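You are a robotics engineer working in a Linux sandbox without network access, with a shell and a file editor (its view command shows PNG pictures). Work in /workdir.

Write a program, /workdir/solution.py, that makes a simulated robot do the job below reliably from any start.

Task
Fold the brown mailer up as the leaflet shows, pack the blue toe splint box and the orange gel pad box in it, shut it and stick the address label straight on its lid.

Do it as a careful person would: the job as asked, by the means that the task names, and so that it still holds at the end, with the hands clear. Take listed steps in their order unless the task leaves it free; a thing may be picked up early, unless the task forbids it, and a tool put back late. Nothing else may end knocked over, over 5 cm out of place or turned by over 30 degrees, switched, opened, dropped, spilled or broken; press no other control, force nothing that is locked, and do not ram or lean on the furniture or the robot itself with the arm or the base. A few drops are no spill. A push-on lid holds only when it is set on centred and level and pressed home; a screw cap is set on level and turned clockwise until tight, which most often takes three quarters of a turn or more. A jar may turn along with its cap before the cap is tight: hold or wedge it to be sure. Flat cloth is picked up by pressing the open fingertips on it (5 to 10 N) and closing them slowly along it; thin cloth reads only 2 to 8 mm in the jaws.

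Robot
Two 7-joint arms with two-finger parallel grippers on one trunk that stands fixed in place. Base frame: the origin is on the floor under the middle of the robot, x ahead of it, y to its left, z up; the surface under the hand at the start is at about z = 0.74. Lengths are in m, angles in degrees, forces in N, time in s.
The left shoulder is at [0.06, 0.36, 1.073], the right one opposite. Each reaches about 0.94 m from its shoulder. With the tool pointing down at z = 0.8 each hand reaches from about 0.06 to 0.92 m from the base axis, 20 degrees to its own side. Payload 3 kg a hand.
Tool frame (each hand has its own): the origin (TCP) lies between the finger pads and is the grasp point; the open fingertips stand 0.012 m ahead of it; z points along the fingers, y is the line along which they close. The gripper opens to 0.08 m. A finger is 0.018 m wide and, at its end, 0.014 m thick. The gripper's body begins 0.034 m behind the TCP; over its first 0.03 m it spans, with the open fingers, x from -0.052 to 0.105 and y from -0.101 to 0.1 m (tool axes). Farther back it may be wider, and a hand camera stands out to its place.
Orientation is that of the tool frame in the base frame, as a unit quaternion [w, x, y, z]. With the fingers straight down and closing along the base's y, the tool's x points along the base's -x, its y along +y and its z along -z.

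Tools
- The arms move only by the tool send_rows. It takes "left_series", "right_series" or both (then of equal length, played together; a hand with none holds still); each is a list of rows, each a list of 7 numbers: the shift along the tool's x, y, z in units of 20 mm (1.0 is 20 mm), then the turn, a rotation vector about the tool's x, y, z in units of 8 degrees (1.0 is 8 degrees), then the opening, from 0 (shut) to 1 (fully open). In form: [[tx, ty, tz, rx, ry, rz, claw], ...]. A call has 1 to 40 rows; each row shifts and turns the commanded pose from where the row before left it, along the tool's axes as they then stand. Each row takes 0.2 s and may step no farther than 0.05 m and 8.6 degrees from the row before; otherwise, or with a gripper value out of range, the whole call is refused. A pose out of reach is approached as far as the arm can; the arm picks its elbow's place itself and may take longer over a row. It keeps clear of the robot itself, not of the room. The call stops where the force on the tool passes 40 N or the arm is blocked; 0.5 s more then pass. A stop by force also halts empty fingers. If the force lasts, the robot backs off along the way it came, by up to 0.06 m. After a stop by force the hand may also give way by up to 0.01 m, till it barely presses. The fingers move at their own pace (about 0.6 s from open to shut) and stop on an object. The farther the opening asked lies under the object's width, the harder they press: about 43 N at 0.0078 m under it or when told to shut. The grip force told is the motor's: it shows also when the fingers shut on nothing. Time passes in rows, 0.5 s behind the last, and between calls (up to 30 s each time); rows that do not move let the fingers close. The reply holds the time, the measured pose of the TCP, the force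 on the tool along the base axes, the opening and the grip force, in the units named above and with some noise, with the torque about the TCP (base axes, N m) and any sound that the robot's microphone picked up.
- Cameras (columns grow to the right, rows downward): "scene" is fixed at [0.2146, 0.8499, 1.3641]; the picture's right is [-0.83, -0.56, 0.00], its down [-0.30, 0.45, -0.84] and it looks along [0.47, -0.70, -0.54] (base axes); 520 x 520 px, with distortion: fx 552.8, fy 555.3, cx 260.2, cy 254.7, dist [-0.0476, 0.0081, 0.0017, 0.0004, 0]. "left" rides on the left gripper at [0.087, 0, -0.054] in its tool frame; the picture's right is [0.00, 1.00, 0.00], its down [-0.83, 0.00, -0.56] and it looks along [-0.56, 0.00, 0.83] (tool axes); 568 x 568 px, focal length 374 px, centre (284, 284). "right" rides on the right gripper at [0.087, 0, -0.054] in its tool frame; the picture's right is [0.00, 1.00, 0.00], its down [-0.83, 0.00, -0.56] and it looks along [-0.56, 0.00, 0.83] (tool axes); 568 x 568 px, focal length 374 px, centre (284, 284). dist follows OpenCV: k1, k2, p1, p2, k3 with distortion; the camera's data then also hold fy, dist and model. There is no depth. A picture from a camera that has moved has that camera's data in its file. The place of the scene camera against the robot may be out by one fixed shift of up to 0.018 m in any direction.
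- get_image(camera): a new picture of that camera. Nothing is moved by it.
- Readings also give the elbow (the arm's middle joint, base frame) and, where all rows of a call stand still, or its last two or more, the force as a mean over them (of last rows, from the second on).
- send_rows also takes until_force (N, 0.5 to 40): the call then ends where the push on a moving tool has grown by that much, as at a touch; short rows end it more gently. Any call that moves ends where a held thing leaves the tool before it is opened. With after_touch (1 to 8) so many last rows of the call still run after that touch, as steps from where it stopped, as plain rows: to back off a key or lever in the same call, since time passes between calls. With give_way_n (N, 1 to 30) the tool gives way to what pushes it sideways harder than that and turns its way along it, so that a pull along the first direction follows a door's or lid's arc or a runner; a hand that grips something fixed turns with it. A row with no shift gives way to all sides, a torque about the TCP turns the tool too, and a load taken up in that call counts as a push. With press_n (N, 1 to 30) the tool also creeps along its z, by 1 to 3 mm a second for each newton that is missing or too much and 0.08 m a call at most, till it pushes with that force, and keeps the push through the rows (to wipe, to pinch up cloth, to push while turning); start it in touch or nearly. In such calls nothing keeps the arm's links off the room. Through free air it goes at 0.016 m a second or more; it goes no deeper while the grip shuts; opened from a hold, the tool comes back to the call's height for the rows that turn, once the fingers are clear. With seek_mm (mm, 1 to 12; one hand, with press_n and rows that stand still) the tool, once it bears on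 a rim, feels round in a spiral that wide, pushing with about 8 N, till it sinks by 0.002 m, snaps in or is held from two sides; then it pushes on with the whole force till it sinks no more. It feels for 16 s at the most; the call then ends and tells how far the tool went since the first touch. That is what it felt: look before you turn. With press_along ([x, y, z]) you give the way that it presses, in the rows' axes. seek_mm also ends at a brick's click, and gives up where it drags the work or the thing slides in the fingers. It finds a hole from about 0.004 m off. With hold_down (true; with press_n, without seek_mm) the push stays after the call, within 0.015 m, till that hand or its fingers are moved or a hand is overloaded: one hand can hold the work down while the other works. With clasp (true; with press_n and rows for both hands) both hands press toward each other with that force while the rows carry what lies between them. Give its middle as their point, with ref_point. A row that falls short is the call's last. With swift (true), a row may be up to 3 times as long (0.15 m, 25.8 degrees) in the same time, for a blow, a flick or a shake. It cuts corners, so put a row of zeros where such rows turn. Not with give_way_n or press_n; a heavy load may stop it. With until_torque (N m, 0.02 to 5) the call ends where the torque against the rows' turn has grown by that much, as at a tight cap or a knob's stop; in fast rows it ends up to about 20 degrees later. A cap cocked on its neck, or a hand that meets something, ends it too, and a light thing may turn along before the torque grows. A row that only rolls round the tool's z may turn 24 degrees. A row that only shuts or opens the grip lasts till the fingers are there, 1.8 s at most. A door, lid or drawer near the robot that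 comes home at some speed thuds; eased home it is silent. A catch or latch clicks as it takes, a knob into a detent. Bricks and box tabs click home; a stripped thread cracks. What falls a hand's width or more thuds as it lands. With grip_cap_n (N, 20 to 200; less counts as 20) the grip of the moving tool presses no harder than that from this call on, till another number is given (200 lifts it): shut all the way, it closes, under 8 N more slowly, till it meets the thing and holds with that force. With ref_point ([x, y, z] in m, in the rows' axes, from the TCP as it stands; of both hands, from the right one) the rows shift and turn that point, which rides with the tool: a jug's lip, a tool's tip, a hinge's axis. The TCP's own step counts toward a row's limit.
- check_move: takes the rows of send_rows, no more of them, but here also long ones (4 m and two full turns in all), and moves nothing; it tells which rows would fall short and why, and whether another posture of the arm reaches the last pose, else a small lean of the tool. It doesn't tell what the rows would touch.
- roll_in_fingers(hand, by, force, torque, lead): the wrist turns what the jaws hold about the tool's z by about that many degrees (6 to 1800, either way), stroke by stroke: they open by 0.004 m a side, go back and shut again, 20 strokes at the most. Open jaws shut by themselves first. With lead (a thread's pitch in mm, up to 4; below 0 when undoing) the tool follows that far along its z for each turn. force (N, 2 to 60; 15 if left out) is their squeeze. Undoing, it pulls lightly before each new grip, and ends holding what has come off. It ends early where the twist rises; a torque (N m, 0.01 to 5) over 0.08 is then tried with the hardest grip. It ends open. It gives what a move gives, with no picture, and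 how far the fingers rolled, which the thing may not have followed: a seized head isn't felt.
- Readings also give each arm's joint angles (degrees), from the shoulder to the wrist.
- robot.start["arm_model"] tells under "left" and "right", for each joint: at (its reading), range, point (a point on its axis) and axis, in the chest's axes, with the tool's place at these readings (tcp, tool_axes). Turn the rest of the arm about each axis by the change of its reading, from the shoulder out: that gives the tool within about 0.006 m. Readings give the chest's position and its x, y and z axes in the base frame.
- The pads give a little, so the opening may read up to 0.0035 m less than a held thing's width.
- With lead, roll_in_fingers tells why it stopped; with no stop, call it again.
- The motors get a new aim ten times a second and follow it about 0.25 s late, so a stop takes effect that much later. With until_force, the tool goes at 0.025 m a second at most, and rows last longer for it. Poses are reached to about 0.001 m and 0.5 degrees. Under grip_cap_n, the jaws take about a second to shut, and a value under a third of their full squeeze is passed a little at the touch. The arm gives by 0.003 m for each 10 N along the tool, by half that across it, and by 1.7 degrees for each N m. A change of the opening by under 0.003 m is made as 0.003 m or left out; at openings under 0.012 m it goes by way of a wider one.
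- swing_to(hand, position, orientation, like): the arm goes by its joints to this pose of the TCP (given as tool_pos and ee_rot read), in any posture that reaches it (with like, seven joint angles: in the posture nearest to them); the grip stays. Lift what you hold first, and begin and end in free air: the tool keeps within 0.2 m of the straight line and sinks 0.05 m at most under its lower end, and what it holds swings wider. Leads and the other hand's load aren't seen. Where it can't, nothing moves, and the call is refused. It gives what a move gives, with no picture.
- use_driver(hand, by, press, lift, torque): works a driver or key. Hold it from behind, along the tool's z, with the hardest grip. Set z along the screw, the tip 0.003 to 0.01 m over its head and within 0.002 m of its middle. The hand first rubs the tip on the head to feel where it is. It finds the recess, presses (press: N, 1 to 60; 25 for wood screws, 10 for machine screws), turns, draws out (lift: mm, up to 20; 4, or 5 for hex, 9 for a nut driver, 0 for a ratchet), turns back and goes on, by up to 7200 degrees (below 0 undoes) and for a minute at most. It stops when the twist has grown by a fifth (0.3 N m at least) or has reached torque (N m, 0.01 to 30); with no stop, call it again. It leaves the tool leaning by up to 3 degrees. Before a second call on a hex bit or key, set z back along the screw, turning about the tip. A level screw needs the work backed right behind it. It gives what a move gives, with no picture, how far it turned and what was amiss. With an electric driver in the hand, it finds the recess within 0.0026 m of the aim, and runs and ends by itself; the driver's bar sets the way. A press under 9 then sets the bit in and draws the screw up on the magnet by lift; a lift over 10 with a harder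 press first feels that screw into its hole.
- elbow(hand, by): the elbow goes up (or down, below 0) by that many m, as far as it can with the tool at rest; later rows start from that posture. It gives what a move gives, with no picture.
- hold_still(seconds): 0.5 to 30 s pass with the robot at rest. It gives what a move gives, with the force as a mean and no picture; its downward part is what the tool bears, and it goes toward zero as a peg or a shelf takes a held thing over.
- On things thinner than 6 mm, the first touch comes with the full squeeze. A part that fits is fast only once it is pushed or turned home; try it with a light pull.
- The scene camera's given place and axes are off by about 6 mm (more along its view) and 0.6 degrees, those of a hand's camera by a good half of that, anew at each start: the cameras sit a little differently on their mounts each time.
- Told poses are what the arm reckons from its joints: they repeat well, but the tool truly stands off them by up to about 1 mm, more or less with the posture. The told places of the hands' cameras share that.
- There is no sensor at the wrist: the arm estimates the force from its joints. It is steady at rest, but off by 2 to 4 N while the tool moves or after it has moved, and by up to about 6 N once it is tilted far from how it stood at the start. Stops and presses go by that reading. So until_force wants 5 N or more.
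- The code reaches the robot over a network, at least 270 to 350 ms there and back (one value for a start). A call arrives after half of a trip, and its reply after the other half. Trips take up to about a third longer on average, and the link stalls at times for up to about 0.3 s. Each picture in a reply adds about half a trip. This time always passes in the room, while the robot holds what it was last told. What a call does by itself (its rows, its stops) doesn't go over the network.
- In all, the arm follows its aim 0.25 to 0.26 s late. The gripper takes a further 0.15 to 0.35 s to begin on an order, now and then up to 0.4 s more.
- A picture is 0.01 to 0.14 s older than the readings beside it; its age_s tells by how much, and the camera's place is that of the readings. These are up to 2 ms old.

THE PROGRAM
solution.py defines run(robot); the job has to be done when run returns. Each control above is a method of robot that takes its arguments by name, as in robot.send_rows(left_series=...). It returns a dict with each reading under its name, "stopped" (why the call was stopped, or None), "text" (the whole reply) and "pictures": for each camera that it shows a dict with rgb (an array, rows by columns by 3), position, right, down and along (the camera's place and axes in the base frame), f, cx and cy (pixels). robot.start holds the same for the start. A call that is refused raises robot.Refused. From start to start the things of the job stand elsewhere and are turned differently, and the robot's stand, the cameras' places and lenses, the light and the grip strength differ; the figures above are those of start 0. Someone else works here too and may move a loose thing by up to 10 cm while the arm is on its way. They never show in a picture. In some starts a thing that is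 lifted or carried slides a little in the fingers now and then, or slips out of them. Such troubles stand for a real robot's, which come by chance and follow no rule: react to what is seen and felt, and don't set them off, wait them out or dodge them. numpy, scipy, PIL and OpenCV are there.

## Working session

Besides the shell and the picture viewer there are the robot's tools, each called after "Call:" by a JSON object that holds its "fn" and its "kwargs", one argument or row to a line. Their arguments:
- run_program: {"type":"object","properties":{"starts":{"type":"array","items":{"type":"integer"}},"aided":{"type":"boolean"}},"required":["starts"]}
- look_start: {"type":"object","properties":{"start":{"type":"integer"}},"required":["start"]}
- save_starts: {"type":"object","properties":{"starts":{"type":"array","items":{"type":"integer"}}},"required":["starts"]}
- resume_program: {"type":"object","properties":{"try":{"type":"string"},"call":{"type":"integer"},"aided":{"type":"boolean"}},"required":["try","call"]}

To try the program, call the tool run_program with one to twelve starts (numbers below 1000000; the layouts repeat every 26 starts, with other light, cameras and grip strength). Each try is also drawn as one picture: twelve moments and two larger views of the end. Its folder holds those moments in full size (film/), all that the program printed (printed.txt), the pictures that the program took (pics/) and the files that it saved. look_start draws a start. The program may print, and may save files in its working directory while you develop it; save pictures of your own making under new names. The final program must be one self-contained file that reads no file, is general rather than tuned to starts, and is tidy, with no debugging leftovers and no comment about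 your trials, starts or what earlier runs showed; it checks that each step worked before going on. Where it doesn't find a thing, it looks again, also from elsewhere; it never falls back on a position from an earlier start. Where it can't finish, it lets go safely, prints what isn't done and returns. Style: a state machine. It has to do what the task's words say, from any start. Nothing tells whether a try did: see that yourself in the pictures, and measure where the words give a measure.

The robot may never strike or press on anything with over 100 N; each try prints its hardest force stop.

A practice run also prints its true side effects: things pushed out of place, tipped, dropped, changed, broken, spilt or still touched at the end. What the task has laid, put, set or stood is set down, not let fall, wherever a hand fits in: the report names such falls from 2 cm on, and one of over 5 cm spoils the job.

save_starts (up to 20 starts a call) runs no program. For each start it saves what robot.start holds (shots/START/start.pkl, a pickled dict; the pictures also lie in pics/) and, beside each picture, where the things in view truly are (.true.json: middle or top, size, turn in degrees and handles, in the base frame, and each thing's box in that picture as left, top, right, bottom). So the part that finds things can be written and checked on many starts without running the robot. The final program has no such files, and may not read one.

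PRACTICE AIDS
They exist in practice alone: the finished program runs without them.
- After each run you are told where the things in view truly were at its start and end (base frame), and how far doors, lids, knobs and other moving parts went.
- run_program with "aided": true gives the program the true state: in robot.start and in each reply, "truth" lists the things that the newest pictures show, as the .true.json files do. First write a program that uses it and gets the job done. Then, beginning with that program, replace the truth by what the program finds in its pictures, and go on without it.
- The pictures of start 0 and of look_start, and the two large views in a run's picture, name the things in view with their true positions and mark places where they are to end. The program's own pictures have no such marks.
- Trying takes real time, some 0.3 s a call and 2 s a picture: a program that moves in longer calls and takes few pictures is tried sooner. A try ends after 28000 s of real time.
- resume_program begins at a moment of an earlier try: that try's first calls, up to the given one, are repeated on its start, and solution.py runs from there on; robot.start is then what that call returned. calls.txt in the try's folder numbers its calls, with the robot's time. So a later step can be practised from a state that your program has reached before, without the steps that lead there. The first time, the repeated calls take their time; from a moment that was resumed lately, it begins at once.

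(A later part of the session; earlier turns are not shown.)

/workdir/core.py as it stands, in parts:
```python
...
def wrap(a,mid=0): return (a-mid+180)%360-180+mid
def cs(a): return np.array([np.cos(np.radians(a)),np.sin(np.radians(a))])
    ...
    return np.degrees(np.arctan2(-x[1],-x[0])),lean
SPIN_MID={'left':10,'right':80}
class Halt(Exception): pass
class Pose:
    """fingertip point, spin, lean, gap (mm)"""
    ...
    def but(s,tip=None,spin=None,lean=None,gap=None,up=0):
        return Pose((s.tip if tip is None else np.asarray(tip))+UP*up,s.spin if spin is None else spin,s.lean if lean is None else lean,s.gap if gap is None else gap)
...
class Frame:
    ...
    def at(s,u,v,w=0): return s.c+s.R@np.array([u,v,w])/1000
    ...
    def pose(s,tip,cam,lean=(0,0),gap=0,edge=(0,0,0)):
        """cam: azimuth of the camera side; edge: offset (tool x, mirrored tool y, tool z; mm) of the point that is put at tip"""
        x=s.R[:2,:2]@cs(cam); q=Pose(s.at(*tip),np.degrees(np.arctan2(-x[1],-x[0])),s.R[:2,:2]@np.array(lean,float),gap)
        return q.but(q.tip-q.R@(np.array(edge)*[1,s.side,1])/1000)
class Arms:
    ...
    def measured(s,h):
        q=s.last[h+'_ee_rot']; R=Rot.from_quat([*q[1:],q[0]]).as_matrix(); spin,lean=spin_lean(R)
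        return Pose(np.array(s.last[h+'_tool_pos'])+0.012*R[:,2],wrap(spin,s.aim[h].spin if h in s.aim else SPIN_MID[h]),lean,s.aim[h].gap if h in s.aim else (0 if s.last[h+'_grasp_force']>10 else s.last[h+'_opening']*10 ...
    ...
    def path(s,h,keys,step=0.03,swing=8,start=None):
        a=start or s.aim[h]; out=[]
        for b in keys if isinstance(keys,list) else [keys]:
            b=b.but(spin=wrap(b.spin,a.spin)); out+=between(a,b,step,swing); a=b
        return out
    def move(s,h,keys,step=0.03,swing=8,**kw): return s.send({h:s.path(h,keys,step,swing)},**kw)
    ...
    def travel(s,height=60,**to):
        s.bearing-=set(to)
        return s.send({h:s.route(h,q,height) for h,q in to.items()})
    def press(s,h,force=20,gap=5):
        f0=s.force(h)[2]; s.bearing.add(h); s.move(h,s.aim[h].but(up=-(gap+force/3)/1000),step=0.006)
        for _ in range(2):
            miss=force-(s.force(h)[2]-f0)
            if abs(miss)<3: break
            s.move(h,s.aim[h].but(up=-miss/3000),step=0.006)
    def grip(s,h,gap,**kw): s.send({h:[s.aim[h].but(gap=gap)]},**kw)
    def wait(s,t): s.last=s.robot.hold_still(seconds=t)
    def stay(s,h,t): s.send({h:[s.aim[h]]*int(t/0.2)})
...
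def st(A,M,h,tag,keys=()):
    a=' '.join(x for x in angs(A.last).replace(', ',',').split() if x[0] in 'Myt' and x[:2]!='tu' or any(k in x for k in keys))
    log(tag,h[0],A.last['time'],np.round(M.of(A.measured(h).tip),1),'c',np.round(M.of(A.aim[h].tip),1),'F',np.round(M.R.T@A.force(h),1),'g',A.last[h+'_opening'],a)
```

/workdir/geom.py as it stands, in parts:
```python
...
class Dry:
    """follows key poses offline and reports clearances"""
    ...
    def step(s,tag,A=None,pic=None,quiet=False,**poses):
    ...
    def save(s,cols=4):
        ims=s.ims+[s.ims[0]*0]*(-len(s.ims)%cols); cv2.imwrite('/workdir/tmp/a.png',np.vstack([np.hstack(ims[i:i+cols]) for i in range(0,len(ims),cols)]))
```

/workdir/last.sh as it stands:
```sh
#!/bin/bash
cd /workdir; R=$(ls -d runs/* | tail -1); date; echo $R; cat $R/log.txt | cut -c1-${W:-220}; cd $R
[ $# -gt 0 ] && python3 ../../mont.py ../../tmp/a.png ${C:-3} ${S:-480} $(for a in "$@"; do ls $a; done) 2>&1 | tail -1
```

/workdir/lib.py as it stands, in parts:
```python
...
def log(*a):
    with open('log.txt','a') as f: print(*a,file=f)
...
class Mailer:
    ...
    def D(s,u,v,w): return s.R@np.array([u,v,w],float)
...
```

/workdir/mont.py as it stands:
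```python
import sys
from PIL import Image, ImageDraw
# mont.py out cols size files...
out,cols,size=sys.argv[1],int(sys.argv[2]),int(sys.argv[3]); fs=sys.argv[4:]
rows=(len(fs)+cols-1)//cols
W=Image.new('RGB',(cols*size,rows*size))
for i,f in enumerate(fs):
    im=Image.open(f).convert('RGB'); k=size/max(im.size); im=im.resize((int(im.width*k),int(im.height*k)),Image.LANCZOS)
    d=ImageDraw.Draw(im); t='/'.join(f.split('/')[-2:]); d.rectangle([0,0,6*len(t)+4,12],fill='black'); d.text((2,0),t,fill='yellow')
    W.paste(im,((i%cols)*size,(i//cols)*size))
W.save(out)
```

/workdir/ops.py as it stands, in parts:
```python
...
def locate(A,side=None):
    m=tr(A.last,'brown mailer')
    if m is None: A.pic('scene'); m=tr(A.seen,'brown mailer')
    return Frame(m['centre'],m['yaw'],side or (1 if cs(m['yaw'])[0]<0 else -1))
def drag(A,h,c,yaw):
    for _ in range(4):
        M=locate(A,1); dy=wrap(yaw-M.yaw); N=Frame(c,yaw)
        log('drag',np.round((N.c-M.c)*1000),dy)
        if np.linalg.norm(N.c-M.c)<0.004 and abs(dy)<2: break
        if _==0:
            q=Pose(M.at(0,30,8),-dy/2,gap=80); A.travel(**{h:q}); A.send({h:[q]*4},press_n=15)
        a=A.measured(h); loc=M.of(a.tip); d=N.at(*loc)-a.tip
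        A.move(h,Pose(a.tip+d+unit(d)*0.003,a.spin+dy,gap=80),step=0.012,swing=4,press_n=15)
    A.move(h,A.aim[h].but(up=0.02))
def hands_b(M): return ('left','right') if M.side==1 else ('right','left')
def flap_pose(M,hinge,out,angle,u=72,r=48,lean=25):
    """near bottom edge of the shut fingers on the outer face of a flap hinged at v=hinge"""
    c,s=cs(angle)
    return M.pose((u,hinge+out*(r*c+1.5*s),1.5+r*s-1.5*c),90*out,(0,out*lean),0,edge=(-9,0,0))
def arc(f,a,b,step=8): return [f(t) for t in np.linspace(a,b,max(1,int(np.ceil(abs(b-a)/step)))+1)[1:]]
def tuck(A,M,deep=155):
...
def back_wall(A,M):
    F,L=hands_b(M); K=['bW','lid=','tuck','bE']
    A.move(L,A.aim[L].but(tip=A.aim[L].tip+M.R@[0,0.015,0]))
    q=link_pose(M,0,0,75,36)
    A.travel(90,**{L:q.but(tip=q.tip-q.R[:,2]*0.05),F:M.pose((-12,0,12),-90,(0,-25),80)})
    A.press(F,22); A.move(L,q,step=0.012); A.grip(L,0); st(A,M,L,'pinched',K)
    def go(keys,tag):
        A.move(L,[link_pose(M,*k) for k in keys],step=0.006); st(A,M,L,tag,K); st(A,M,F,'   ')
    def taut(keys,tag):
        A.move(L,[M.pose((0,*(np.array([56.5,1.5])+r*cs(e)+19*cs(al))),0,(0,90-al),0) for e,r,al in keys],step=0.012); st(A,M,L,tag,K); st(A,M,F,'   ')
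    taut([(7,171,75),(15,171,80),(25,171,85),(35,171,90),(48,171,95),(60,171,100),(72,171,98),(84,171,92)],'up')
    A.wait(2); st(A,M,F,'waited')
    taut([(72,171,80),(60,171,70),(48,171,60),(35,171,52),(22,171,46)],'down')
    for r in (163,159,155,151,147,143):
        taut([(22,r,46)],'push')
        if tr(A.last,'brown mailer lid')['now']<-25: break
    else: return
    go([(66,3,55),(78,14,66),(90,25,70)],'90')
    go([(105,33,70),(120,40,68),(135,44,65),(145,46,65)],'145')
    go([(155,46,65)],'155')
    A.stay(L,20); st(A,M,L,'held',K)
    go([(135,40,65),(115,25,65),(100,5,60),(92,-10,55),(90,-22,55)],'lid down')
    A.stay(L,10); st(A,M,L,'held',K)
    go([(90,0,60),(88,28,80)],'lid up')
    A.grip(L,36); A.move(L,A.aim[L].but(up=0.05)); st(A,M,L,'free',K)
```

```bash
cd /workdir && sed -i "s/SPIN_MID={'left':10,'right':80}/SPIN_MID={'left':-60,'right':60}/" core.py && cat > d2.py <<'E'
from geom import Dry; import lib
from ops import *
import sys
M=Frame([0.497,0.111],180); D=Dry(lib.Mailer(M.c,M.yaw),0.45)
D.step('hold',left=M.pose((-12,0,4),-90,(0,-25),80).t())
for e,r,al in [(60,171,100),(84,171,92),(84,171,98),(88,171,97),(95,171,95)]: D.step((e,al),right=M.pose((0,*(np.array([56.5,1.5])+r*cs(e)+19*cs(al))),0,(0,90-al),0).t())
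for yaw,side,y in((180,1,0.06),(180,1,0.11)):
    M=Frame([0.447+(y>.1)*.05,y],yaw,side); D=Dry(lib.Mailer(M.c,M.yaw),M.c[0]-0.047); F,L=hands_b(M); print(yaw)
    D.A={'bW':82,'lid':-58,'tuck':47,'LbE':-17,'RbE':-17}
    D.step('pre',**{L:M.pose((-50,8,100),0,(0,0),80).t()},quiet=True)
    D.step('hold',**{L:M.pose((-58,2,3.3),-90,(0,0),80).t(),F:flap_pose(M,-56.5,-1,-16,75).t()},pic=(0,25))
    for t,l in ((40,30),(90,40),(132,42)): D.step(t,{'fW':t,'LfE':-30*(t>140),'RfE':-30*(t>140)},**{F:flap_pose(M,-56.5,-1,t,75,48,l).t()},pic=(0,25))
D.save()
E
python3 d2.py
```

```text
hold L:pad+/base-2 pad-/base-2 pad-/table+0 J23,31,6,130,71,20,-130
(60, 100) AA -15 | L:pad+/base-2 pad-/base-2 pad-/table+0 | R: J31,15,8,121,-13,51,48
(84, 92) HH wrist/body 16 | AA -45 | L:pad+/base-2 pad-/base-2 pad-/table+0 | R: J32,17,11,116,-6,49,47
(84, 98) HH wrist/body 6 | AA -45 | L:pad+/base-2 pad-/base-2 pad-/table+0 | R: J35,19,9,112,-11,55,51
(88, 97) HH wrist/body -1 | AA -45 | L:pad+/base-2 pad-/base-2 pad-/table+0 | R: J36,20,9,110,-10,55,51
(95, 95) HH wrist/body -12 | AA -50 | L:pad+/base-2 pad-/base-2 pad-/table+0 | R: J36,22,10,108,-9,54,51
180
pre R:
hold HH body/cam 23 | AA -3 | L:pad/fW-3 fing/fW-2 pad/RfE-1 fing/RfE-1 fing+/table+4 J51,25,-18,149,107,29,-160 | R:pad+/base+4 pad-/base+0 pad+/LoutW+0 J83,52,-40,108,51,41,102
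40 HH body/cam 13 | AA 18 | L:pad/fW-4 fing/fW+6 pad/RfE-1 J49,16,-18,154,100,31,-156 | R:pad+/base+4 pad-/base+0 pad+/LoutW+0
90 HH body/cam 13 | AA 21 | L:pad/fW+0 pad/RfE+0 J46,14,-17,153,104,39,-159 | R:pad+/base+4 pad-/base+0 pad+/LoutW+0
132 HH body/cam 13 | AA -6 | L:pad/fW+0 pad/RfE+0 J47,18,-14,150,110,40,-161 | R:pad+/base+4 pad-/base+0 body/fW+2 body/LfE+3 pad+/LoutW+0
180
pre R:
hold HH body/cam 23 | AA 4 | L:pad/fW-3 fing/fW-2 pad/RfE-1 fing/RfE-1 fing+/table+4 J34,26,-13,146,93,29,-158 | R:pad+/base+4 pad-/base+0 pad+/LoutW+0 J80,62,-44,90,53,51,106
40 HH body/cam 13 | AA 25 | L:pad/fW-4 fing/fW+6 pad/RfE-1 J33,18,-14,150,87,32,-154 | R:pad+/base+4 pad-/base+0 pad+/LoutW+0
90 HH body/cam 13 | L:pad/fW+0 pad/RfE+0 J30,16,-12,149,91,41,-157 | R:pad+/base+4 pad-/base+0 pad+/LoutW+0
132 HH body/cam 13 | AA 1 | L:pad/fW+0 pad/RfE+0 J31,20,-9,147,97,41,-159 | R:pad+/base+4 pad-/base+0 body/fW+2 body/LfE+3 pad+/LoutW+0
```

```bash
cd /workdir && cat >> ops.py <<'E'
def front_wall(A,M):
    F,L=hands_b(M); K=['fW','fE','bW']
    P=lambda t,r=48: flap_pose(M,-56.5,-1,t,u=72,r=r,lean=np.interp(t,[0,40,90,132],[25,30,40,42]))
    out=M.pose((72,-127,-14),-90,(0,-25),0,edge=(-9,0,0))
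    A.bearing.clear(); A.move(F,A.aim[F].but(up=0.02),step=0.01)
    A.travel(130,**{F:out.but(up=0.13)}); st(A,M,F,'F out',K)
    A.travel(150,**{L:M.pose((-58,2,12),-90,(0,0),80),F:out.but(up=0.03)}); st(A,M,L,'over',K)
    A.press(L,18,gap=8); st(A,M,L,'hold',K)
    A.move(F,[out,P(-16)],step=0.012)
    A.move(F,arc(P,-16,40)); st(A,M,F,'40',K)
    A.move(F,arc(P,40,90)); st(A,M,F,'90',K); st(A,M,L,'   ')
    A.move(F,arc(P,90,132)); st(A,M,F,'132',K); st(A,M,L,'   ')
    A.bearing.clear(); A.move(L,[A.aim[L].but(tip=M.at(-58,5,20)),A.aim[L].but(tip=M.at(-58,8,75)),A.aim[L].but(tip=M.at(-58,40,130))]); st(A,M,L,'away',K)
    for t in (142,150,156):
        A.move(F,P(t)); st(A,M,F,t,K)
    A.wait(20); st(A,M,F,'held',K)
    A.move(F,arc(P,156,70)); st(A,M,F,'off',K)
E
cat > solution.py <<'E'
import sys; sys.path.insert(0,'/workdir')
from ops import *
def run(robot):
    A=Arms(robot)
    M=locate(A); front_wall(A,M)
E
```

```text
(no output)
```

Call:
{"fn": "resume_program", "kwargs": {
  "try": "025_start8",
  "call": 38,
  "aided": true
}}

```text
start 8: the program ran to its end; ended at 166 s after 15 calls; force stops 0; side effects: none; picture: runs/026_start8/film.png
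truly, at the start (base frame, m): brown mailer middle [0.62, 0.112, 0.741], turned -167.0 degrees; blue toe splint box middle [0.563, 0.429, 0.749], turned 107.0 degrees; brown mailer inside top [0.621, 0.108, 0.743], turned -167.0 degrees; orange gel pad box middle [0.801, 0.289, 0.748], turned 56.0 degrees; address label middle [0.601, -0.273, 0.815], turned -103.0 degrees; label feeder middle [0.643, -0.282, 0.777], turned -103.0 degrees; brown mailer right lid wing middle [0.556, -0.08, 0.741], turned to 0.0 degrees (shut 90.0, open 0.0); brown mailer tuck flap middle [0.676, -0.136, 0.741], turned to -0.0 degrees (shut 90.0, open 0.0); brown mailer right front ear middle [0.489, 0.17, 0.741], turned to -0.0 degrees (shut 90.0, open 0.0); brown mailer front wall middle [0.601, 0.197, 0.741], turned to 0.0 degrees (shut 90.0, open 0.0); brown mailer lid middle [0.658, -0.056, 0.741], turned to -0.0 degrees (shut 90.0, open 0.0); brown mailer right back ear middle [0.527, 0.003, 0.741], turned to 0.0 degrees (shut 90.0, open 0.0); brown mailer back wall middle [0.639, 0.027, 0.741], turned to -0.0 degrees (shut 90.0, open 0.0); brown mailer left lid wing middle [0.76, -0.034, 0.741], turned to 0.0 degrees (shut 90.0, open 0.0); brown mailer left front ear middle [0.713, 0.221, 0.741], turned to -0.0 degrees (shut 90.0, open 0.0); brown mailer right outer wall middle [0.499, 0.085, 0.741], turned to -0.0 degrees (shut 90.0, open 0.0)
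truly, at the end (base frame, m): brown mailer middle [0.507, 0.1, 0.741], turned -168.0 degrees; blue toe splint box middle [0.563, 0.429, 0.749], turned 107.0 degrees; brown mailer inside top [0.508, 0.096, 0.743], turned -168.0 degrees; orange gel pad box middle [0.801, 0.289, 0.748], turned 56.0 degrees; address label middle [0.601, -0.273, 0.815], turned -103.0 degrees; brown mailer right front ear middle [0.382, 0.137, 0.77], turned to -7.5 degrees (shut 90.0, open 0.0); brown mailer front wall middle [0.495, 0.157, 0.772], turned to 86.3 degrees (shut 90.0, open 0.0); brown mailer lid middle [0.532, -0.02, 0.817], turned to -59.5 degrees (shut 90.0, open 0.0); brown mailer back wall middle [0.52, 0.038, 0.771], turned to 76.9 degrees (shut 90.0, open 0.0); brown mailer left lid wing middle [0.634, 0.0, 0.818], turned to 0.1 degrees (shut 90.0, open 0.0); brown mailer right outer wall middle [0.385, 0.075, 0.741], turned to -0.3 degrees (shut 90.0, open 0.0); brown mailer left back ear middle [0.633, 0.054, 0.768], turned to -17.4 degrees (shut 90.0, open 0.0); brown mailer right wall top middle [0.352, 0.068, 0.741], turned to 0.0 degrees (shut 90.0, open 0.0); brown mailer tuck flap middle [0.545, -0.083, 0.858], turned to 47.3 degrees (shut 90.0, open 0.0); brown mailer left front ear middle [0.607, 0.184, 0.77], turned to -7.5 degrees (shut 90.0, open 0.0); brown mailer left outer wall middle [0.628, 0.125, 0.742], turned to 0.7 degrees (shut 90.0, open 0.0)
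truly, parts that move: brown mailer right lid wing turns from 90 (shut) to 0 (open) degrees: 0 at the start, 0 to 0.1 on the way, 0.1 at the end; brown mailer tuck flap turns from 90 (shut) to 0 (open) degrees: -0 at the start, -0 to 79.3 on the way, 47.3 at the end; brown mailer right front ear turns from 90 (shut) to 0 (open) degrees: -0 at the start, -18.6 to -0 on the way, -7.5 at the end; brown mailer front wall turns from 90 (shut) to 0 (open) degrees: 0 at the start, 0 to 144.6 on the way, 86.3 at the end; brown mailer lid turns from 90 (shut) to 0 (open) degrees: -0 at the start, -110.7 to 8.1 on the way, -59.5 at the end; brown mailer right back ear turns from 90 (shut) to 0 (open) degrees: 0 at the start, -33.7 to 0 on the way, -17.2 at the end; brown mailer back wall turns from 90 (shut) to 0 (open) degrees: -0 at the start, -0 to 149.1 on the way, 76.9 at the end; brown mailer left lid wing turns from 90 (shut) to 0 (open) degrees: 0 at the start, 0 to 0.2 on the way, 0.1 at the end
```

```bash
cd /workdir && ./last.sh
```

```text
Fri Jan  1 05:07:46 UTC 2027
runs/026_start8
F out l 121.0 [  74.9 -133.3  103. ] c [  72.  -135.2  112.2] F [-0.6 -0.2  0.5] g 0.0 M[0.497,0.113,0.741] y-180 t0 bW=81.4 fW=0 RfE=0
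over r 125.4 [-59.    2.3  11.7] c [-58.   2.  12.] F [-0.3  0.3 -0.3] g 0.0799 M[0.497,0.113,0.741] y-180 t0 bW=81.4 fW=0 LfE=0 RfE=0
hold r 127.9 [-59.6   0.7   2.7] c [-58.    2.   -5.3] F [ 3.   4.3 15.4] g 0.0799 M[0.498,0.113,0.741] y-180 t0 bW=81.1 fW=0 LfE=0 RfE=0
40 l 132.2 [  74.9 -100.1   17.4] c [  72.  -102.    26.7] F [-1.4 -3.6 -2.3] g 0.0 M[0.5,0.11,0.741] y-178 t0 bW=80.5 fW=36.3 LfE=0 RfE=0
90 l 134.4 [ 74.1 -63.9  35.1] c [ 72.  -64.9  43.7] F [ 0.7 -5.9  0.4] g 0.0 M[0.499,0.11,0.741] y-178 t0 bW=80.5 fW=83 LfE=0 RfE=0
    r 134.4 [-60.7   1.9   2.6] c [-58.    2.   -5.3] F [ 0.7  5.2 15.8] g 0.0796 M[0.499,0.11,0.741] y-178 t0
132 l 136.5 [ 73.7 -31.2  24.4] c [ 72.  -32.2  32.2] F [ 0.2 -7.2  5.9] g 0.0 M[0.499,0.11,0.741] y-178 t0 bW=80.5 fW=134.4 LfE=-0.2 RfE=-0.1
    r 136.5 [-60.6   1.9   2.6] c [-58.    2.   -5.3] F [ 0.4  3.5 15.4] g 0.0796 M[0.499,0.11,0.741] y-178 t0
away r 138.5 [-58.7  41.1 130. ] c [-58.  40. 130.] F [-0.8  0.8 -0.5] g 0.0799 M[0.5,0.108,0.743] y-177 t2 bW=80.1 fW=131.3 LfE=-1.1 RfE=-1
142 l 139.5 [ 75.1 -23.8  20. ] c [ 72.  -26.3  26.2] F [ 1.5 -5.4 10.2] g 0.0 M[0.504,0.11,0.753] y-172 t12 bW=80 fW=136.8 LfE=-2.1 RfE=-2
150 l 140.5 [ 75.9 -20.8  17.1] c [ 72.  -22.4  20.8] F [ 5.4 -7.3 17.8] g 0.0 M[0.504,0.11,0.759] y-170 t18 bW=79.8 fW=139.6 LfE=-5 RfE=-5
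156 l 141.6 [ 77.5 -18.2  13.3] c [ 72.  -19.9  16.4] F [10.8 -7.4 18.8] g 0.0 M[0.501,0.111,0.769] y-167 t28 bW=79 fW=142 LfE=-9.8 RfE=-9.8
held l 162.5 [ 77.1 -17.1  12.5] c [ 72.  -19.9  16.4] F [ 9.4 -3.6 16.3] g 0.0 M[0.501,0.109,0.77] y-167 t29 bW=78.2 fW=144.6 LfE=-18.6 RfE=-18.6
off l 165.5 [ 74.9 -79.6  31.7] c [ 72.  -81.6  40.8] F [-0.5 -0.8  1.3] g 0.0 M[0.507,0.1,0.741] y-168 t0 bW=76.9 fW=86.3 LfE=-7.5 RfE=-7.5
```

```bash
cd /workdir && python3 - <<'E'
s=open('core.py').read()
s=s.replace("""    def grip(s""","""    def lift(s,h,up=20):
        s.bearing.discard(h); s.move(h,s.aim[h].but(up=up/1000),step=0.012); s.sync(h)
    def sync(s,h):
        m=s.measured(h)
        if np.linalg.norm(m.tip-s.aim[h].tip)>0.0012: log('  sync',h,np.round((m.tip-s.aim[h].tip)*1000,1)); s.aim[h]=m
    def grip(s""")
open('core.py','w').write(s)
s=open('ops.py').read()
s=s.replace("    A.move(h,A.aim[h].but(up=0.02))\ndef hands_b","    A.lift(h)\ndef hands_b")
i=s.index("    A.stay(L,20)"); j=s.index("def front_wall")
s=s[:i]+"""    A.wait(20); st(A,M,L,'held',K)
    go([(135,42,65),(115,36,68),(100,31,72),(88,27,78)],'back')
    A.grip(L,36); A.move(L,A.aim[L].but(tip=A.aim[L].tip-A.aim[L].R[:,2]*0.05)); st(A,M,L,'free',K); A.lift(F)
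"""+s[j:]
s=s.replace("A.bearing.clear(); A.move(F,A.aim[F].but(up=0.02),step=0.01)\n    ","")
s=s.replace("(-58,2,12)","(-58,4,12)")
i=s.index("    A.bearing.clear(); A.move(L,[")
s=s[:i]+"""    A.move(F,P(139)); st(A,M,F,'139',K); st(A,M,L,'   ')
    A.wait(28); st(A,M,F,'held',K)
    A.move(F,arc(P,139,70)); st(A,M,F,'off',K)
    A.lift(L,75); st(A,M,L,'free',K)
"""
open('ops.py','w').write(s)
E
cat > solution.py <<'E'
import sys; sys.path.insert(0,'/workdir')
from ops import *
def run(robot):
    A=Arms(robot); A.lift('left',0.1); A.lift('right',0.1)
    tuck(A,locate(A)); back_wall(A,locate(A)); front_wall(A,locate(A))
E
```

```text
(no output)
```

Call:
{"fn": "resume_program", "kwargs": {
  "try": "020_start8",
  "call": 5,
  "aided": true
}}

```text
start 8: the program crashed; ended at 22 s after 6 calls; force stops 1, the hardest at 40 N; side effects: parcel lid is still touched; picture: runs/027_start8/film.png
truly, at the start (base frame, m): brown mailer middle [0.62, 0.112, 0.741], turned -167.0 degrees; blue toe splint box middle [0.563, 0.429, 0.749], turned 107.0 degrees; brown mailer inside top [0.621, 0.108, 0.743], turned -167.0 degrees; orange gel pad box middle [0.801, 0.289, 0.748], turned 56.0 degrees; address label middle [0.601, -0.273, 0.815], turned -103.0 degrees; label feeder middle [0.643, -0.282, 0.777], turned -103.0 degrees; brown mailer right lid wing middle [0.556, -0.08, 0.741], turned to 0.0 degrees (shut 90.0, open 0.0); brown mailer tuck flap middle [0.676, -0.136, 0.741], turned to -0.0 degrees (shut 90.0, open 0.0); brown mailer right front ear middle [0.489, 0.17, 0.741], turned to -0.0 degrees (shut 90.0, open 0.0); brown mailer front wall middle [0.601, 0.197, 0.741], turned to 0.0 degrees (shut 90.0, open 0.0); brown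 mailer lid middle [0.658, -0.056, 0.741], turned to -0.0 degrees (shut 90.0, open 0.0); brown mailer right back ear middle [0.527, 0.003, 0.741], turned to 0.0 degrees (shut 90.0, open 0.0); brown mailer back wall middle [0.639, 0.027, 0.741], turned to -0.0 degrees (shut 90.0, open 0.0); brown mailer left lid wing middle [0.76, -0.034, 0.741], turned to 0.0 degrees (shut 90.0, open 0.0); brown mailer left front ear middle [0.713, 0.221, 0.741], turned to -0.0 degrees (shut 90.0, open 0.0); brown mailer right outer wall middle [0.499, 0.085, 0.741], turned to -0.0 degrees (shut 90.0, open 0.0)
truly, at the end (base frame, m): brown mailer middle [0.494, 0.11, 0.742], turned -177.0 degrees; blue toe splint box middle [0.563, 0.429, 0.749], turned 107.0 degrees; orange gel pad box middle [0.801, 0.289, 0.748], turned 56.0 degrees; address label middle [0.601, -0.273, 0.815], turned -103.0 degrees; brown mailer lid middle [0.502, -0.063, 0.741], turned to 0.0 degrees (shut 90.0, open 0.0); brown mailer back wall middle [0.498, 0.023, 0.742], turned to -0.0 degrees (shut 90.0, open 0.0); brown mailer tuck flap middle [0.506, -0.144, 0.742], turned to 0.0 degrees (shut 90.0, open 0.0); brown mailer left lid wing middle [0.606, -0.058, 0.742], turned to 0.1 degrees (shut 90.0, open 0.0); brown mailer right lid wing middle [0.398, -0.068, 0.742], turned to 0.0 degrees (shut 90.0, open 0.0); brown mailer left back ear middle [0.612, 0.03, 0.742], turned to 0.1 degrees (shut 90.0, open 0.0); brown mailer right back ear middle [0.383, 0.019, 0.742], turned to 0.0 degrees (shut 90.0, open 0.0); brown mailer left outer wall middle [0.617, 0.116, 0.742], turned to 0.0 degrees (shut 90.0, open 0.0); brown mailer right outer wall middle [0.37, 0.104, 0.741], turned to -0.5 degrees (shut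 90.0, open 0.0); brown mailer left wall top middle [0.651, 0.117, 0.742], turned to 0.0 degrees (shut 90.0, open 0.0); brown mailer right wall top middle [0.336, 0.102, 0.741], turned to -0.0 degrees (shut 90.0, open 0.0); label feeder middle [0.643, -0.282, 0.777], turned -103.0 degrees
truly, parts that move: brown mailer right lid wing turns from 90 (shut) to 0 (open) degrees: 0 at the start, 0 to 0 on the way, 0 at the end; brown mailer tuck flap turns from 90 (shut) to 0 (open) degrees: -0 at the start, -0 to -0 on the way, 0 at the end; brown mailer right front ear turns from 90 (shut) to 0 (open) degrees: -0 at the start, -0 to -0 on the way, 0 at the end; brown mailer front wall turns from 90 (shut) to 0 (open) degrees: 0 at the start, 0 to 0 on the way, 0 at the end; brown mailer lid turns from 90 (shut) to 0 (open) degrees: -0 at the start, -0 to 0.1 on the way, 0 at the end; brown mailer right back ear turns from 90 (shut) to 0 (open) degrees: 0 at the start, 0 to 0 on the way, 0 at the end; brown mailer back wall turns from 90 (shut) to 0 (open) degrees: -0 at the start, -0 to -0 on the way, -0 at the end; brown mailer left lid wing turns from 90 (shut) to 0 (open) degrees: 0 at the start, 0 to 0.1 on the way, 0.1 at the end
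Traceback (most recent call last):
  File "solution.py", line 5, in run
    tuck(A,locate(A)); back_wall(A,locate(A)); front_wall(A,locate(A))
    ~~~~^^^^^^^^^^^^^
  File "/workdir/ops.py", line 27, in tuck
    A.move(L,[out,P(-16,48)],step=0.012)
    ~~~~~~^^^^^^^^^^^^^^^^^^^^^^^^^^^^^^
  File "/workdir/core.py", line 77, in move
    def move(s,h,keys,step=0.03,swing=8,**kw): return s.send({h:s.path(h,keys,step,swing)},**kw)
                                                      ~~~~~~^^^^^^^^^^^^^^^^^^^^^^^^^^^^^^^^^^^^
  File "/workdir/core.py", line 69, in send
    if 'limit' in s.last['stopped'] or not('until_force' in kw): raise Halt(s.last['stopped'])
                                                                 ^^^^^^^^^^^^^^^^^^^^^^^^^^^^^
core.Halt: stopped in row 3 (right hand): the force on the tool passed its limit at 40 N (the readings are from after the stop); the commanded pose is now the measured one
```

```bash
cd /workdir && ./last.sh
```

```text
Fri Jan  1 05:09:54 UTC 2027
runs/027_start8
hold l 20.4 [ -8.4 147.3   6.2] c [-12.  150.    1.8] F [ 5.4 -8.  33.6] g 0.0799 M[0.493,0.109,0.742] y-177 t0
STOP stopped in row 3 (right hand): the force on the tool passed its limit at 40 N (the reading
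```

```bash
cd /workdir && cat solution.py && cat runs/020_start8/solution.py && cat runs/020_start8/calls.txt | head -14 && cat runs/027_start8/calls.txt && cat runs/020_start8/log.txt | head -8
```

```text
import sys; sys.path.insert(0,'/workdir')
from ops import *
def run(robot):
    A=Arms(robot); A.lift('left',0.1); A.lift('right',0.1)
    tuck(A,locate(A)); back_wall(A,locate(A)); front_wall(A,locate(A))
import sys; sys.path.insert(0,'/workdir')
from ops import *
def run(robot):
    A=Arms(robot)
    A.travel(right=Pose([0.42,-0.35,0.95],60))
    drag(A,'left',(0.497,0.11),180)
    M=locate(A); tuck(A,M); M=locate(A); back_wall(A,M)
1 2.4 s send_rows
2 5.9 s send_rows
3 7.6 s send_rows
4 10.8 s send_rows
5 12.3 s send_rows
6 13.3 s send_rows
7 14.4 s send_rows
8 18.1 s send_rows
9 19.8 s send_rows
10 21.7 s send_rows
11 23.9 s send_rows
12 27.8 s send_rows
13 31.6 s send_rows
14 32.9 s send_rows
1 2.4 s send_rows
2 5.9 s send_rows
3 7.6 s send_rows
4 10.8 s send_rows
5 12.3 s send_rows
6 13.3 s send_rows
7 14.4 s send_rows
8 18.1 s send_rows
9 19.4 s send_rows
10 20.4 s send_rows
11 21.7 s send_rows
drag [-123.   -2.    0.] -13.0
drag [-11.   2.   0.] -8.0
drag [3. 1. 0.] -3.0
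drag [ 0. -2.  0.] -1.0
hold l 19.8 [-10.  146.9   6.4] c [-10.  146.9   6.4] F [ 0.9 -5.5 16.5] g 0.0799 M[0.496,0.112,0.742] y-179 t0
40 r 23.9 [ 72.1 270.8  24.1] c [ 71.  269.8  24.8] F [ 0.4  4.2 -1.2] g 0.0 M[0.496,0.112,0.742] y-180 t0 lid=4.2 tuck=33
deep r 27.8 [ 71.3 196.   18.7] c [ 71.  195.9  17.7] F [-0.8  4.5  2. ] g 0.0 M[0.496,0.112,0.742] y-180 t0 lid=0 tuck=153.1
off r 31.6 [ 71.8 269.   24.8] c [ 71.  269.8  24.8] F [0.1 0.1 1.5] g 0.0 M[0.496,0.112,0.742] y-180 t0 lid=0 tuck=79.3
```

View /workdir/runs/027_start8/film.png

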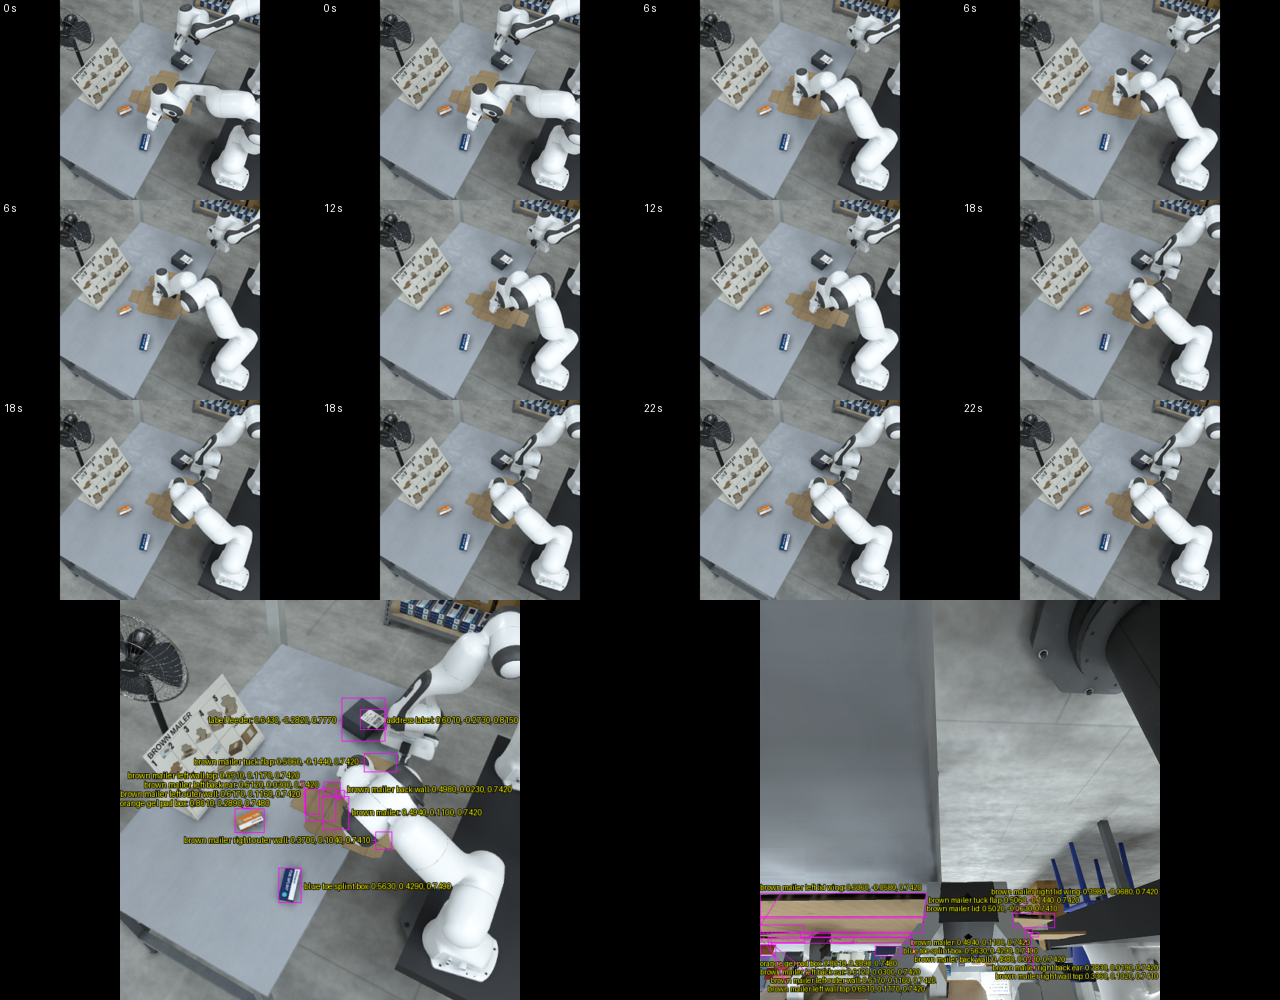

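```bash
cd /workdir && cat > solution.py <<'E'
import sys; sys.path.insert(0,'/workdir')
from ops import *
def run(robot):
    A=Arms(robot)
    A.travel(right=Pose([0.42,-0.35,0.95],0))
    drag(A,'left',(0.494,0.11),180)
    tuck(A,locate(A)); back_wall(A,locate(A)); front_wall(A,locate(A))
E
python3 - <<'E'
s=open('/workdir/ops.py').read()
s=s.replace("abs(dy)<2: break","abs(dy)<1.1: break").replace("for _ in range(4):\n        M=locate(A,1)","for _ in range(6):\n        M=locate(A,1)")
open('/workdir/ops.py','w').write(s)
E
```

```text
(no output)
```

Call:
{"fn": "run_program", "kwargs": {
  "starts": [8],
  "aided": true
}}

```text
start 8: the program ran to its end; ended at 150 s after 46 calls; force stops 0; side effects: none; picture: runs/028_start8/film.png
truly, at the start (base frame, m): brown mailer middle [0.62, 0.112, 0.741], turned -167.0 degrees; blue toe splint box middle [0.563, 0.429, 0.749], turned 107.0 degrees; brown mailer inside top [0.621, 0.108, 0.743], turned -167.0 degrees; orange gel pad box middle [0.801, 0.289, 0.748], turned 56.0 degrees; address label middle [0.601, -0.273, 0.815], turned -103.0 degrees; label feeder middle [0.643, -0.282, 0.777], turned -103.0 degrees; brown mailer right lid wing middle [0.556, -0.08, 0.741], turned to 0.0 degrees (shut 90.0, open 0.0); brown mailer tuck flap middle [0.676, -0.136, 0.741], turned to -0.0 degrees (shut 90.0, open 0.0); brown mailer right front ear middle [0.489, 0.17, 0.741], turned to -0.0 degrees (shut 90.0, open 0.0); brown mailer front wall middle [0.601, 0.197, 0.741], turned to 0.0 degrees (shut 90.0, open 0.0); brown mailer lid middle [0.658, -0.056, 0.741], turned to -0.0 degrees (shut 90.0, open 0.0); brown mailer right back ear middle [0.527, 0.003, 0.741], turned to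 0.0 degrees (shut 90.0, open 0.0); brown mailer back wall middle [0.639, 0.027, 0.741], turned to -0.0 degrees (shut 90.0, open 0.0); brown mailer left lid wing middle [0.76, -0.034, 0.741], turned to 0.0 degrees (shut 90.0, open 0.0); brown mailer left front ear middle [0.713, 0.221, 0.741], turned to -0.0 degrees (shut 90.0, open 0.0); brown mailer right outer wall middle [0.499, 0.085, 0.741], turned to -0.0 degrees (shut 90.0, open 0.0)
truly, at the end (base frame, m): brown mailer middle [0.494, 0.111, 0.741], turned -177.0 degrees; blue toe splint box middle [0.563, 0.429, 0.749], turned 107.0 degrees; brown mailer inside top [0.495, 0.107, 0.743], turned -177.0 degrees; orange gel pad box middle [0.801, 0.289, 0.748], turned 56.0 degrees; address label middle [0.601, -0.273, 0.815], turned -103.0 degrees; brown mailer right front ear middle [0.376, 0.166, 0.77], turned to 0.0 degrees (shut 90.0, open 0.0); brown mailer front wall middle [0.491, 0.173, 0.771], turned to 79.3 degrees (shut 90.0, open 0.0); brown mailer back wall middle [0.498, 0.049, 0.772], turned to 80.3 degrees (shut 90.0, open 0.0); brown mailer left back ear middle [0.612, 0.049, 0.769], turned to -17.1 degrees (shut 90.0, open 0.0); brown mailer left front ear middle [0.605, 0.179, 0.77], turned to 0.0 degrees (shut 90.0, open 0.0); brown mailer left outer wall middle [0.618, 0.118, 0.742], turned to -0.0 degrees (shut 90.0, open 0.0); brown mailer right outer wall middle [0.371, 0.103, 0.741], turned to -0.6 degrees (shut 90.0, open 0.0); brown mailer left lid wing middle [0.605, -0.002, 0.822], turned to 0.0 degrees (shut 90.0, open 0.0); brown mailer lid middle [0.501, -0.007, 0.821], turned to -59.2 degrees (shut 90.0, open 0.0); brown mailer left wall top middle [0.652, 0.12, 0.742], turned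 to 0.0 degrees (shut 90.0, open 0.0); brown mailer right wall top middle [0.337, 0.102, 0.741], turned to -0.0 degrees (shut 90.0, open 0.0)
truly, parts that move: brown mailer right lid wing turns from 90 (shut) to 0 (open) degrees: 0 at the start, 0 to 0 on the way, -0 at the end; brown mailer tuck flap turns from 90 (shut) to 0 (open) degrees: -0 at the start, -0 to 153.4 on the way, 47.8 at the end; brown mailer right front ear turns from 90 (shut) to 0 (open) degrees: -0 at the start, -0 to -0 on the way, 0 at the end; brown mailer front wall turns from 90 (shut) to 0 (open) degrees: 0 at the start, 0 to 133.6 on the way, 79.3 at the end; brown mailer lid turns from 90 (shut) to 0 (open) degrees: -0 at the start, -105.1 to 7.5 on the way, -59.2 at the end; brown mailer right back ear turns from 90 (shut) to 0 (open) degrees: 0 at the start, -33.6 to 0 on the way, -17.1 at the end; brown mailer back wall turns from 90 (shut) to 0 (open) degrees: -0 at the start, -0 to 148.8 on the way, 80.3 at the end; brown mailer left lid wing turns from 90 (shut) to 0 (open) degrees: 0 at the start, 0 to 0.1 on the way, 0 at the end
```

```bash
cd /workdir && W=170 ./last.sh | grep -v '^    '
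```

```text
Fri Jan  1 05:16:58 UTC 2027
runs/028_start8
drag [-126.   -2.    0.] -13.0
drag [-11.   3.   0.] -7.0
drag [2. 0. 0.] -4.0
drag [ 2. -1.  0.] -1.0
  sync left [-1.5  3.4 -8. ]
hold l 20.3 [-11.5 150.4   6.3] c [-12.  150.   -1.8] F [ 3.2 -5.3 19.5] g 0.0799 M[0.491,0.112,0.742] y-178 t0
40 r 24.4 [ 71.6 269.6  23.8] c [ 71.  269.8  24.8] F [ 0.6  2.9 -3. ] g 0.0 M[0.492,0.112,0.742] y-179 t0 lid=2.5 tuck=38.5
deep r 28.3 [ 70.8 195.3  19.1] c [ 71.  195.9  17.7] F [-0.4  1.1  3.8] g 0.0 M[0.492,0.112,0.742] y-179 t0 lid=0 tuck=153.4
off r 32.2 [ 71.1 269.3  24.7] c [ 71.  269.8  24.8] F [0.  0.3 0.6] g 0.0 M[0.492,0.112,0.742] y-179 t0 lid=0 tuck=79.5
pinched r 42.0 [  1.  231.2  19.5] c [ -0.  231.9  19.9] F [0.5 0.7 0.8] g 0.0029 M[0.492,0.112,0.741] y-178 t0 bW=0 LbE=0.1 lid=-0 tuck=75.4
up r 48.0 [  1.8  73.2 189.5] c [ -0.   73.7 190.6] F [ 2.2  1.1 -2.7] g 0.0029 M[0.492,0.111,0.741] y-178 t0 bW=79.2 LbE=0.1 lid=7.5 RbE=0 tuck=6
waited l 50.9 [-13.2   0.3   6.6] c [-12.    0.   -0.3] F [ 0.6  0.3 17.9] g 0.0799 M[0.492,0.112,0.741] y-178 t0
down r 55.7 [ -0.  227.1  79.8] c [  0.  228.2  79.2] F [-1.9  0.2  1. ] g 0.0029 M[0.493,0.112,0.741] y-178 t0 bW=23.6 LbE=0.1 lid=-2.1 tuck=24.9
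push r 56.8 [ -0.2 226.4  77.3] c [ -0.  220.8  76.2] F [ 2.8 12.8  5.9] g 0.0029 M[0.493,0.113,0.741] y-178 t0 bW=23.5 LbE=0.1 lid=-3.5 tuck=27.4
push r 57.9 [ -0.5 225.1  76.5] c [ -0.  217.1  74.7] F [ 1.8 18.9  7.7] g 0.0029 M[0.493,0.115,0.741] y-179 t0 bW=23.7 LbE=0.1 lid=-4.4 tuck=28.5
push r 58.9 [ -0.8 223.7  75.2] c [  0.  213.4  73.2] F [ 2.  22.1  9. ] g 0.0029 M[0.493,0.116,0.741] y-178 t0 bW=27.6 LbE=0.1 lid=-11.1 tuck=31.7
push r 59.9 [ -0.6 214.2  72.2] c [  0.  209.7  71.7] F [-1.4  9.5  3.2] g 0.0029 M[0.493,0.116,0.741] y-179 t0 bW=48.6 LbE=0.1 lid=-42.9 RbE=0 tuck=41.5
90 r 63.6 [ -0.  163.2 127.9] c [ -0.  161.9 126.9] F [0.1 6.2 3.5] g 0.0029 M[0.493,0.116,0.741] y-179 t0 bW=83.8 LbE=0.1 lid=-58.1 RbE=0 tuck=44.9
145 r 67.2 [  0.8  91.9 134.7] c [ -0.   90.  132.4] F [3.4 6.6 8.3] g 0.0029 M[0.493,0.116,0.741] y-179 t0 bW=140.1 LbE=-9.2 lid=-95.8 RbE=-9.2 tuck=21.3
155 r 68.5 [  0.9  88.2 127.6] c [ -0.   84.7 123.1] F [ 4.  12.5 13.3] g 0.0029 M[0.493,0.116,0.741] y-178 t0 bW=147.3 LbE=-27 lid=-103.8 RbE=-27 tuck=22.6
held r 89.3 [  0.3  87.  126.1] c [ -0.   84.7 123.1] F [2.1 9.4 9.9] g 0.0029 M[0.493,0.116,0.741] y-178 t0 bW=148.8 LbE=-33.7 lid=-105.1 RbE=-33.6 tuck=22.2
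back r 93.3 [  0.5 158.7 130.9] c [ -0.  159.8 131. ] F [-0.1  0.2  1.2] g 0.0029 M[0.493,0.114,0.741] y-179 t0 bW=87.3 LbE=-17.1 lid=-60.1 RbE=-17.1 tuck=50.8
free r 96.0 [  1.1 169.4 179. ] c [ -0.  170.2 179.9] F [ 0.1 -0.8  0.1] g 0.0356 M[0.493,0.114,0.741] y-179 t0 bW=81.5 LbE=-17.1 lid=-59.2 RbE=-17.1 tuck=47.8
F out l 99.8 [  71.7 -134.4  113.3] c [  72.  -135.2  112.2] F [-0.6  0.2  0. ] g 0.0 M[0.493,0.113,0.741] y-179 t0 bW=81.3 fW=0 LfE=0 RfE=0
over r 104.2 [-57.6   3.6  11.5] c [-58.   4.  12.] F [-0.1  0.5  0.5] g 0.0799 M[0.493,0.113,0.741] y-179 t0 bW=81.3 fW=0 LfE=0 RfE=0
hold r 106.7 [-57.7   2.7   2.7] c [-58.    4.   -4.1] F [ 3.7  3.6 16.1] g 0.0799 M[0.493,0.114,0.741] y-179 t0 bW=81.2 fW=0 LfE=0 RfE=0
40 l 111.1 [  71.7 -101.1   27.6] c [  72.  -102.    26.7] F [ 0.  -3.  -2.3] g 0.0 M[0.495,0.11,0.741] y-177 t0 bW=80.3 fW=40.8 LfE=0 RfE=0
90 l 113.3 [ 71.6 -65.7  45. ] c [ 72.  -64.9  43.7] F [ 0.2 -5.7  3.4] g 0.0 M[0.495,0.11,0.741] y-177 t0 bW=80.3 fW=82.2 LfE=0 RfE=0
132 l 115.3 [ 71.8 -31.5  34. ] c [ 72.  -32.2  32.2] F [ 0.5 -2.8  3.4] g 0.0 M[0.495,0.11,0.741] y-177 t0 bW=80.3 fW=125.9 LfE=0 RfE=0
139 l 116.5 [ 71.9 -27.1  29.8] c [ 72.  -27.9  28.1] F [ 0.1 -0.2  6.2] g 0.0 M[0.495,0.11,0.741] y-177 t0 bW=80.3 fW=133.5 LfE=0 RfE=0
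held l 145.4 [ 72.  -27.4  29.7] c [ 72.  -27.9  28.1] F [ 0.6 -1.4  4.5] g 0.0 M[0.495,0.111,0.741] y-177 t0 bW=80.3 fW=133.6 LfE=0 RfE=0
off l 148.0 [ 71.8 -81.4  42.2] c [ 72.  -81.6  40.8] F [ 1.2 -0.4  1. ] g 0.0 M[0.495,0.111,0.741] y-177 t0 bW=80.3 fW=79.3 LfE=0 RfE=0
  sync right [-0.6  1.  -0.6]
free r 150.3 [-57.5   3.   70.3] c [-57.5   3.   70.3] F [ 0.2  1.2 -0.4] g 0.0799 M[0.494,0.111,0.741] y-177 t0 bW=80.3 fW=79.3 LfE=0 RfE=0
```

```bash
cd /workdir && cat >> ops.py <<'E'
def hold_pose(M,gap=0,u=-45,lean=(-18,-5)):
    return M.pose((u,-58.8,28),180,lean,gap)
def take_front(A,M):
    H,_=hands_b(M); q=hold_pose(M,34); q=q.but(tip=q.tip+M.R@[0,-0.003,0])
    A.travel(130,**{H:q.but(tip=q.tip-q.R[:,2]*0.05)}); A.move(H,q,step=0.015); A.move(H,hold_pose(M,0)); A.stay(H,0.4)
def slide(A,M,N):
    H,_=hands_b(M); dy=wrap(N.yaw-M.yaw); n=int(max(abs(dy)/6,np.linalg.norm(N.c-M.c)/0.015))+1
    A.move(H,[hold_pose(Frame(M.c+(N.c-M.c)*k,M.yaw+dy*k,M.side)) for k in np.arange(1,n+1)/n])
def ear_pose(M,out,t,w=28,R=32,back=0):
    """out: -1 front, +1 back"""
    c,s=cs(t); d=np.array([c,-out*s]); n=np.array([s,out*c])
    p=np.array([89.9,out*60.5])+R*d+n*(1.5+18*abs(n[0])+9*abs(n[1])+back)
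    lean=np.interp(t,[20,100],[22,10]) if out>0 else 0
    return M.pose((*p,w),90,(0,-lean),0)
def ears(A,M,deep=160):
    H,W=hands_b(M); K=['E=','bW','fW','lid=']
    for out in (1,-1):
        t0=-17 if out>0 else 0
        q=ear_pose(M,out,t0,back=7); far=q.but(tip=q.tip+M.R@[0.04,0,0])
        A.travel(110,**{W:far}); A.move(W,q,step=0.015); st(A,M,W,'start',K)
        for a,b in ((t0,40),(40,90),(90,130),(130,deep)):
            A.move(W,arc(lambda t:ear_pose(M,out,t),a,b,10)); st(A,M,W,b,K)
        A.wait(3); st(A,M,H,'   ',K)
        A.move(W,arc(lambda t:ear_pose(M,out,t),deep,130,10)); A.lift(W,45); st(A,M,W,'off',K)
E
cat > d2.py <<'E'
from geom import Dry; import lib
from ops import *
import sys
M=Frame([0.47,0.11],-90,1); D=Dry(lib.Mailer(M.c,M.yaw),0.45); H,W=hands_b(M)
D.A={'bW':80,'fW':85,'lid':-59,'tuck':47,'LbE':-17,'RbE':-17}
D.step('pre',**{W:Pose([0.45,-0.2,0.9],90).t()},quiet=True)
D.step('hold',**{H:hold_pose(M,3).t()})
for out,n in ((1,'RbE'),(-1,'RfE')):
    t0=-17 if out>0 else 0
    D.step('st',**{W:ear_pose(M,out,t0,back=7).t()},pic=(-30,35))
    for t in (10,45,90,130,160): D.step(t,{n:t},**{W:ear_pose(M,out,t).t()},pic=(-30,35) if t in(45,90,160) else None)
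    D.A[n]=80
D.save()
E
python3 d2.py
```

```text
pre R:
hold L:pad/fW-0 fing/fW+2 body/fW+3 J42,19,-5,148,95,13,-146
st L:pad/fW-0 fing/fW+2 body/fW+3 | R:fing/bW-2 body/bW+4 fing/lid+5 body/lid+4 pad/RbE-1 fing/RbE-5 fing/Rlidwing-8 body/Rlidwing+4 J31,36,2,118,-60,14,-90
10 L:pad/fW-0 fing/fW+2 body/fW+3 | R:pad/RbE-6 fing/RbE-6 fing/Rlidwing+6 J33,34,-1,122,-64,13,-86
45 L:pad/fW-0 fing/fW+2 body/fW+3 | R:fing/RbE-6 pad/RbE-2 J29,33,4,124,-58,14,-92
90 L:pad/fW-0 fing/fW+2 body/fW+3 | R:pad/RbE+4 fing/RbE-3 J24,33,13,125,-45,19,-103
130 HH body/body 21 | L:pad/fW-0 fing/fW+2 body/fW+3 | R:pad/RbE+3 fing/RbE+3 J24,34,16,122,-42,22,-104
160 HH body/body 4 | AA 18 | L:pad/fW-0 fing/fW+2 body/fW+3 | R:pad/RbE+3 fing/RbE+5 J25,37,16,117,-41,24,-106
st L:pad/fW-0 fing/fW+2 body/fW+3 | R:fing/RfE+5 J17,27,24,138,-32,20,-111
10 L:pad/fW-0 fing/fW+2 body/fW+3 | R:pad/RfE+1 fing/RfE-3 J17,27,24,137,-31,21,-112
45 L:pad/fW-0 fing/fW+2 body/fW+3 | R:pad/RfE+3 fing/RfE-5 J16,28,24,135,-30,22,-114
90 HH block/body 19 | L:pad/fW-0 fing/fW+2 body/fW+3 | R:pad/RfE+4 fing/RfE-6 J17,31,23,130,-29,25,-116
130 HH block/body 2 | L:pad/fW-0 fing/fW+2 body/fW+3 | R:pad/RfE+2 fing/RfE-2 J19,33,23,125,-29,27,-115
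160 HH block/body -9 | AA 2 | L:pad/fW-0 fing/fW+2 body/fW+3 | R:pad/RfE+0 fing/RfE-1 J22,34,23,124,-28,27,-113
```

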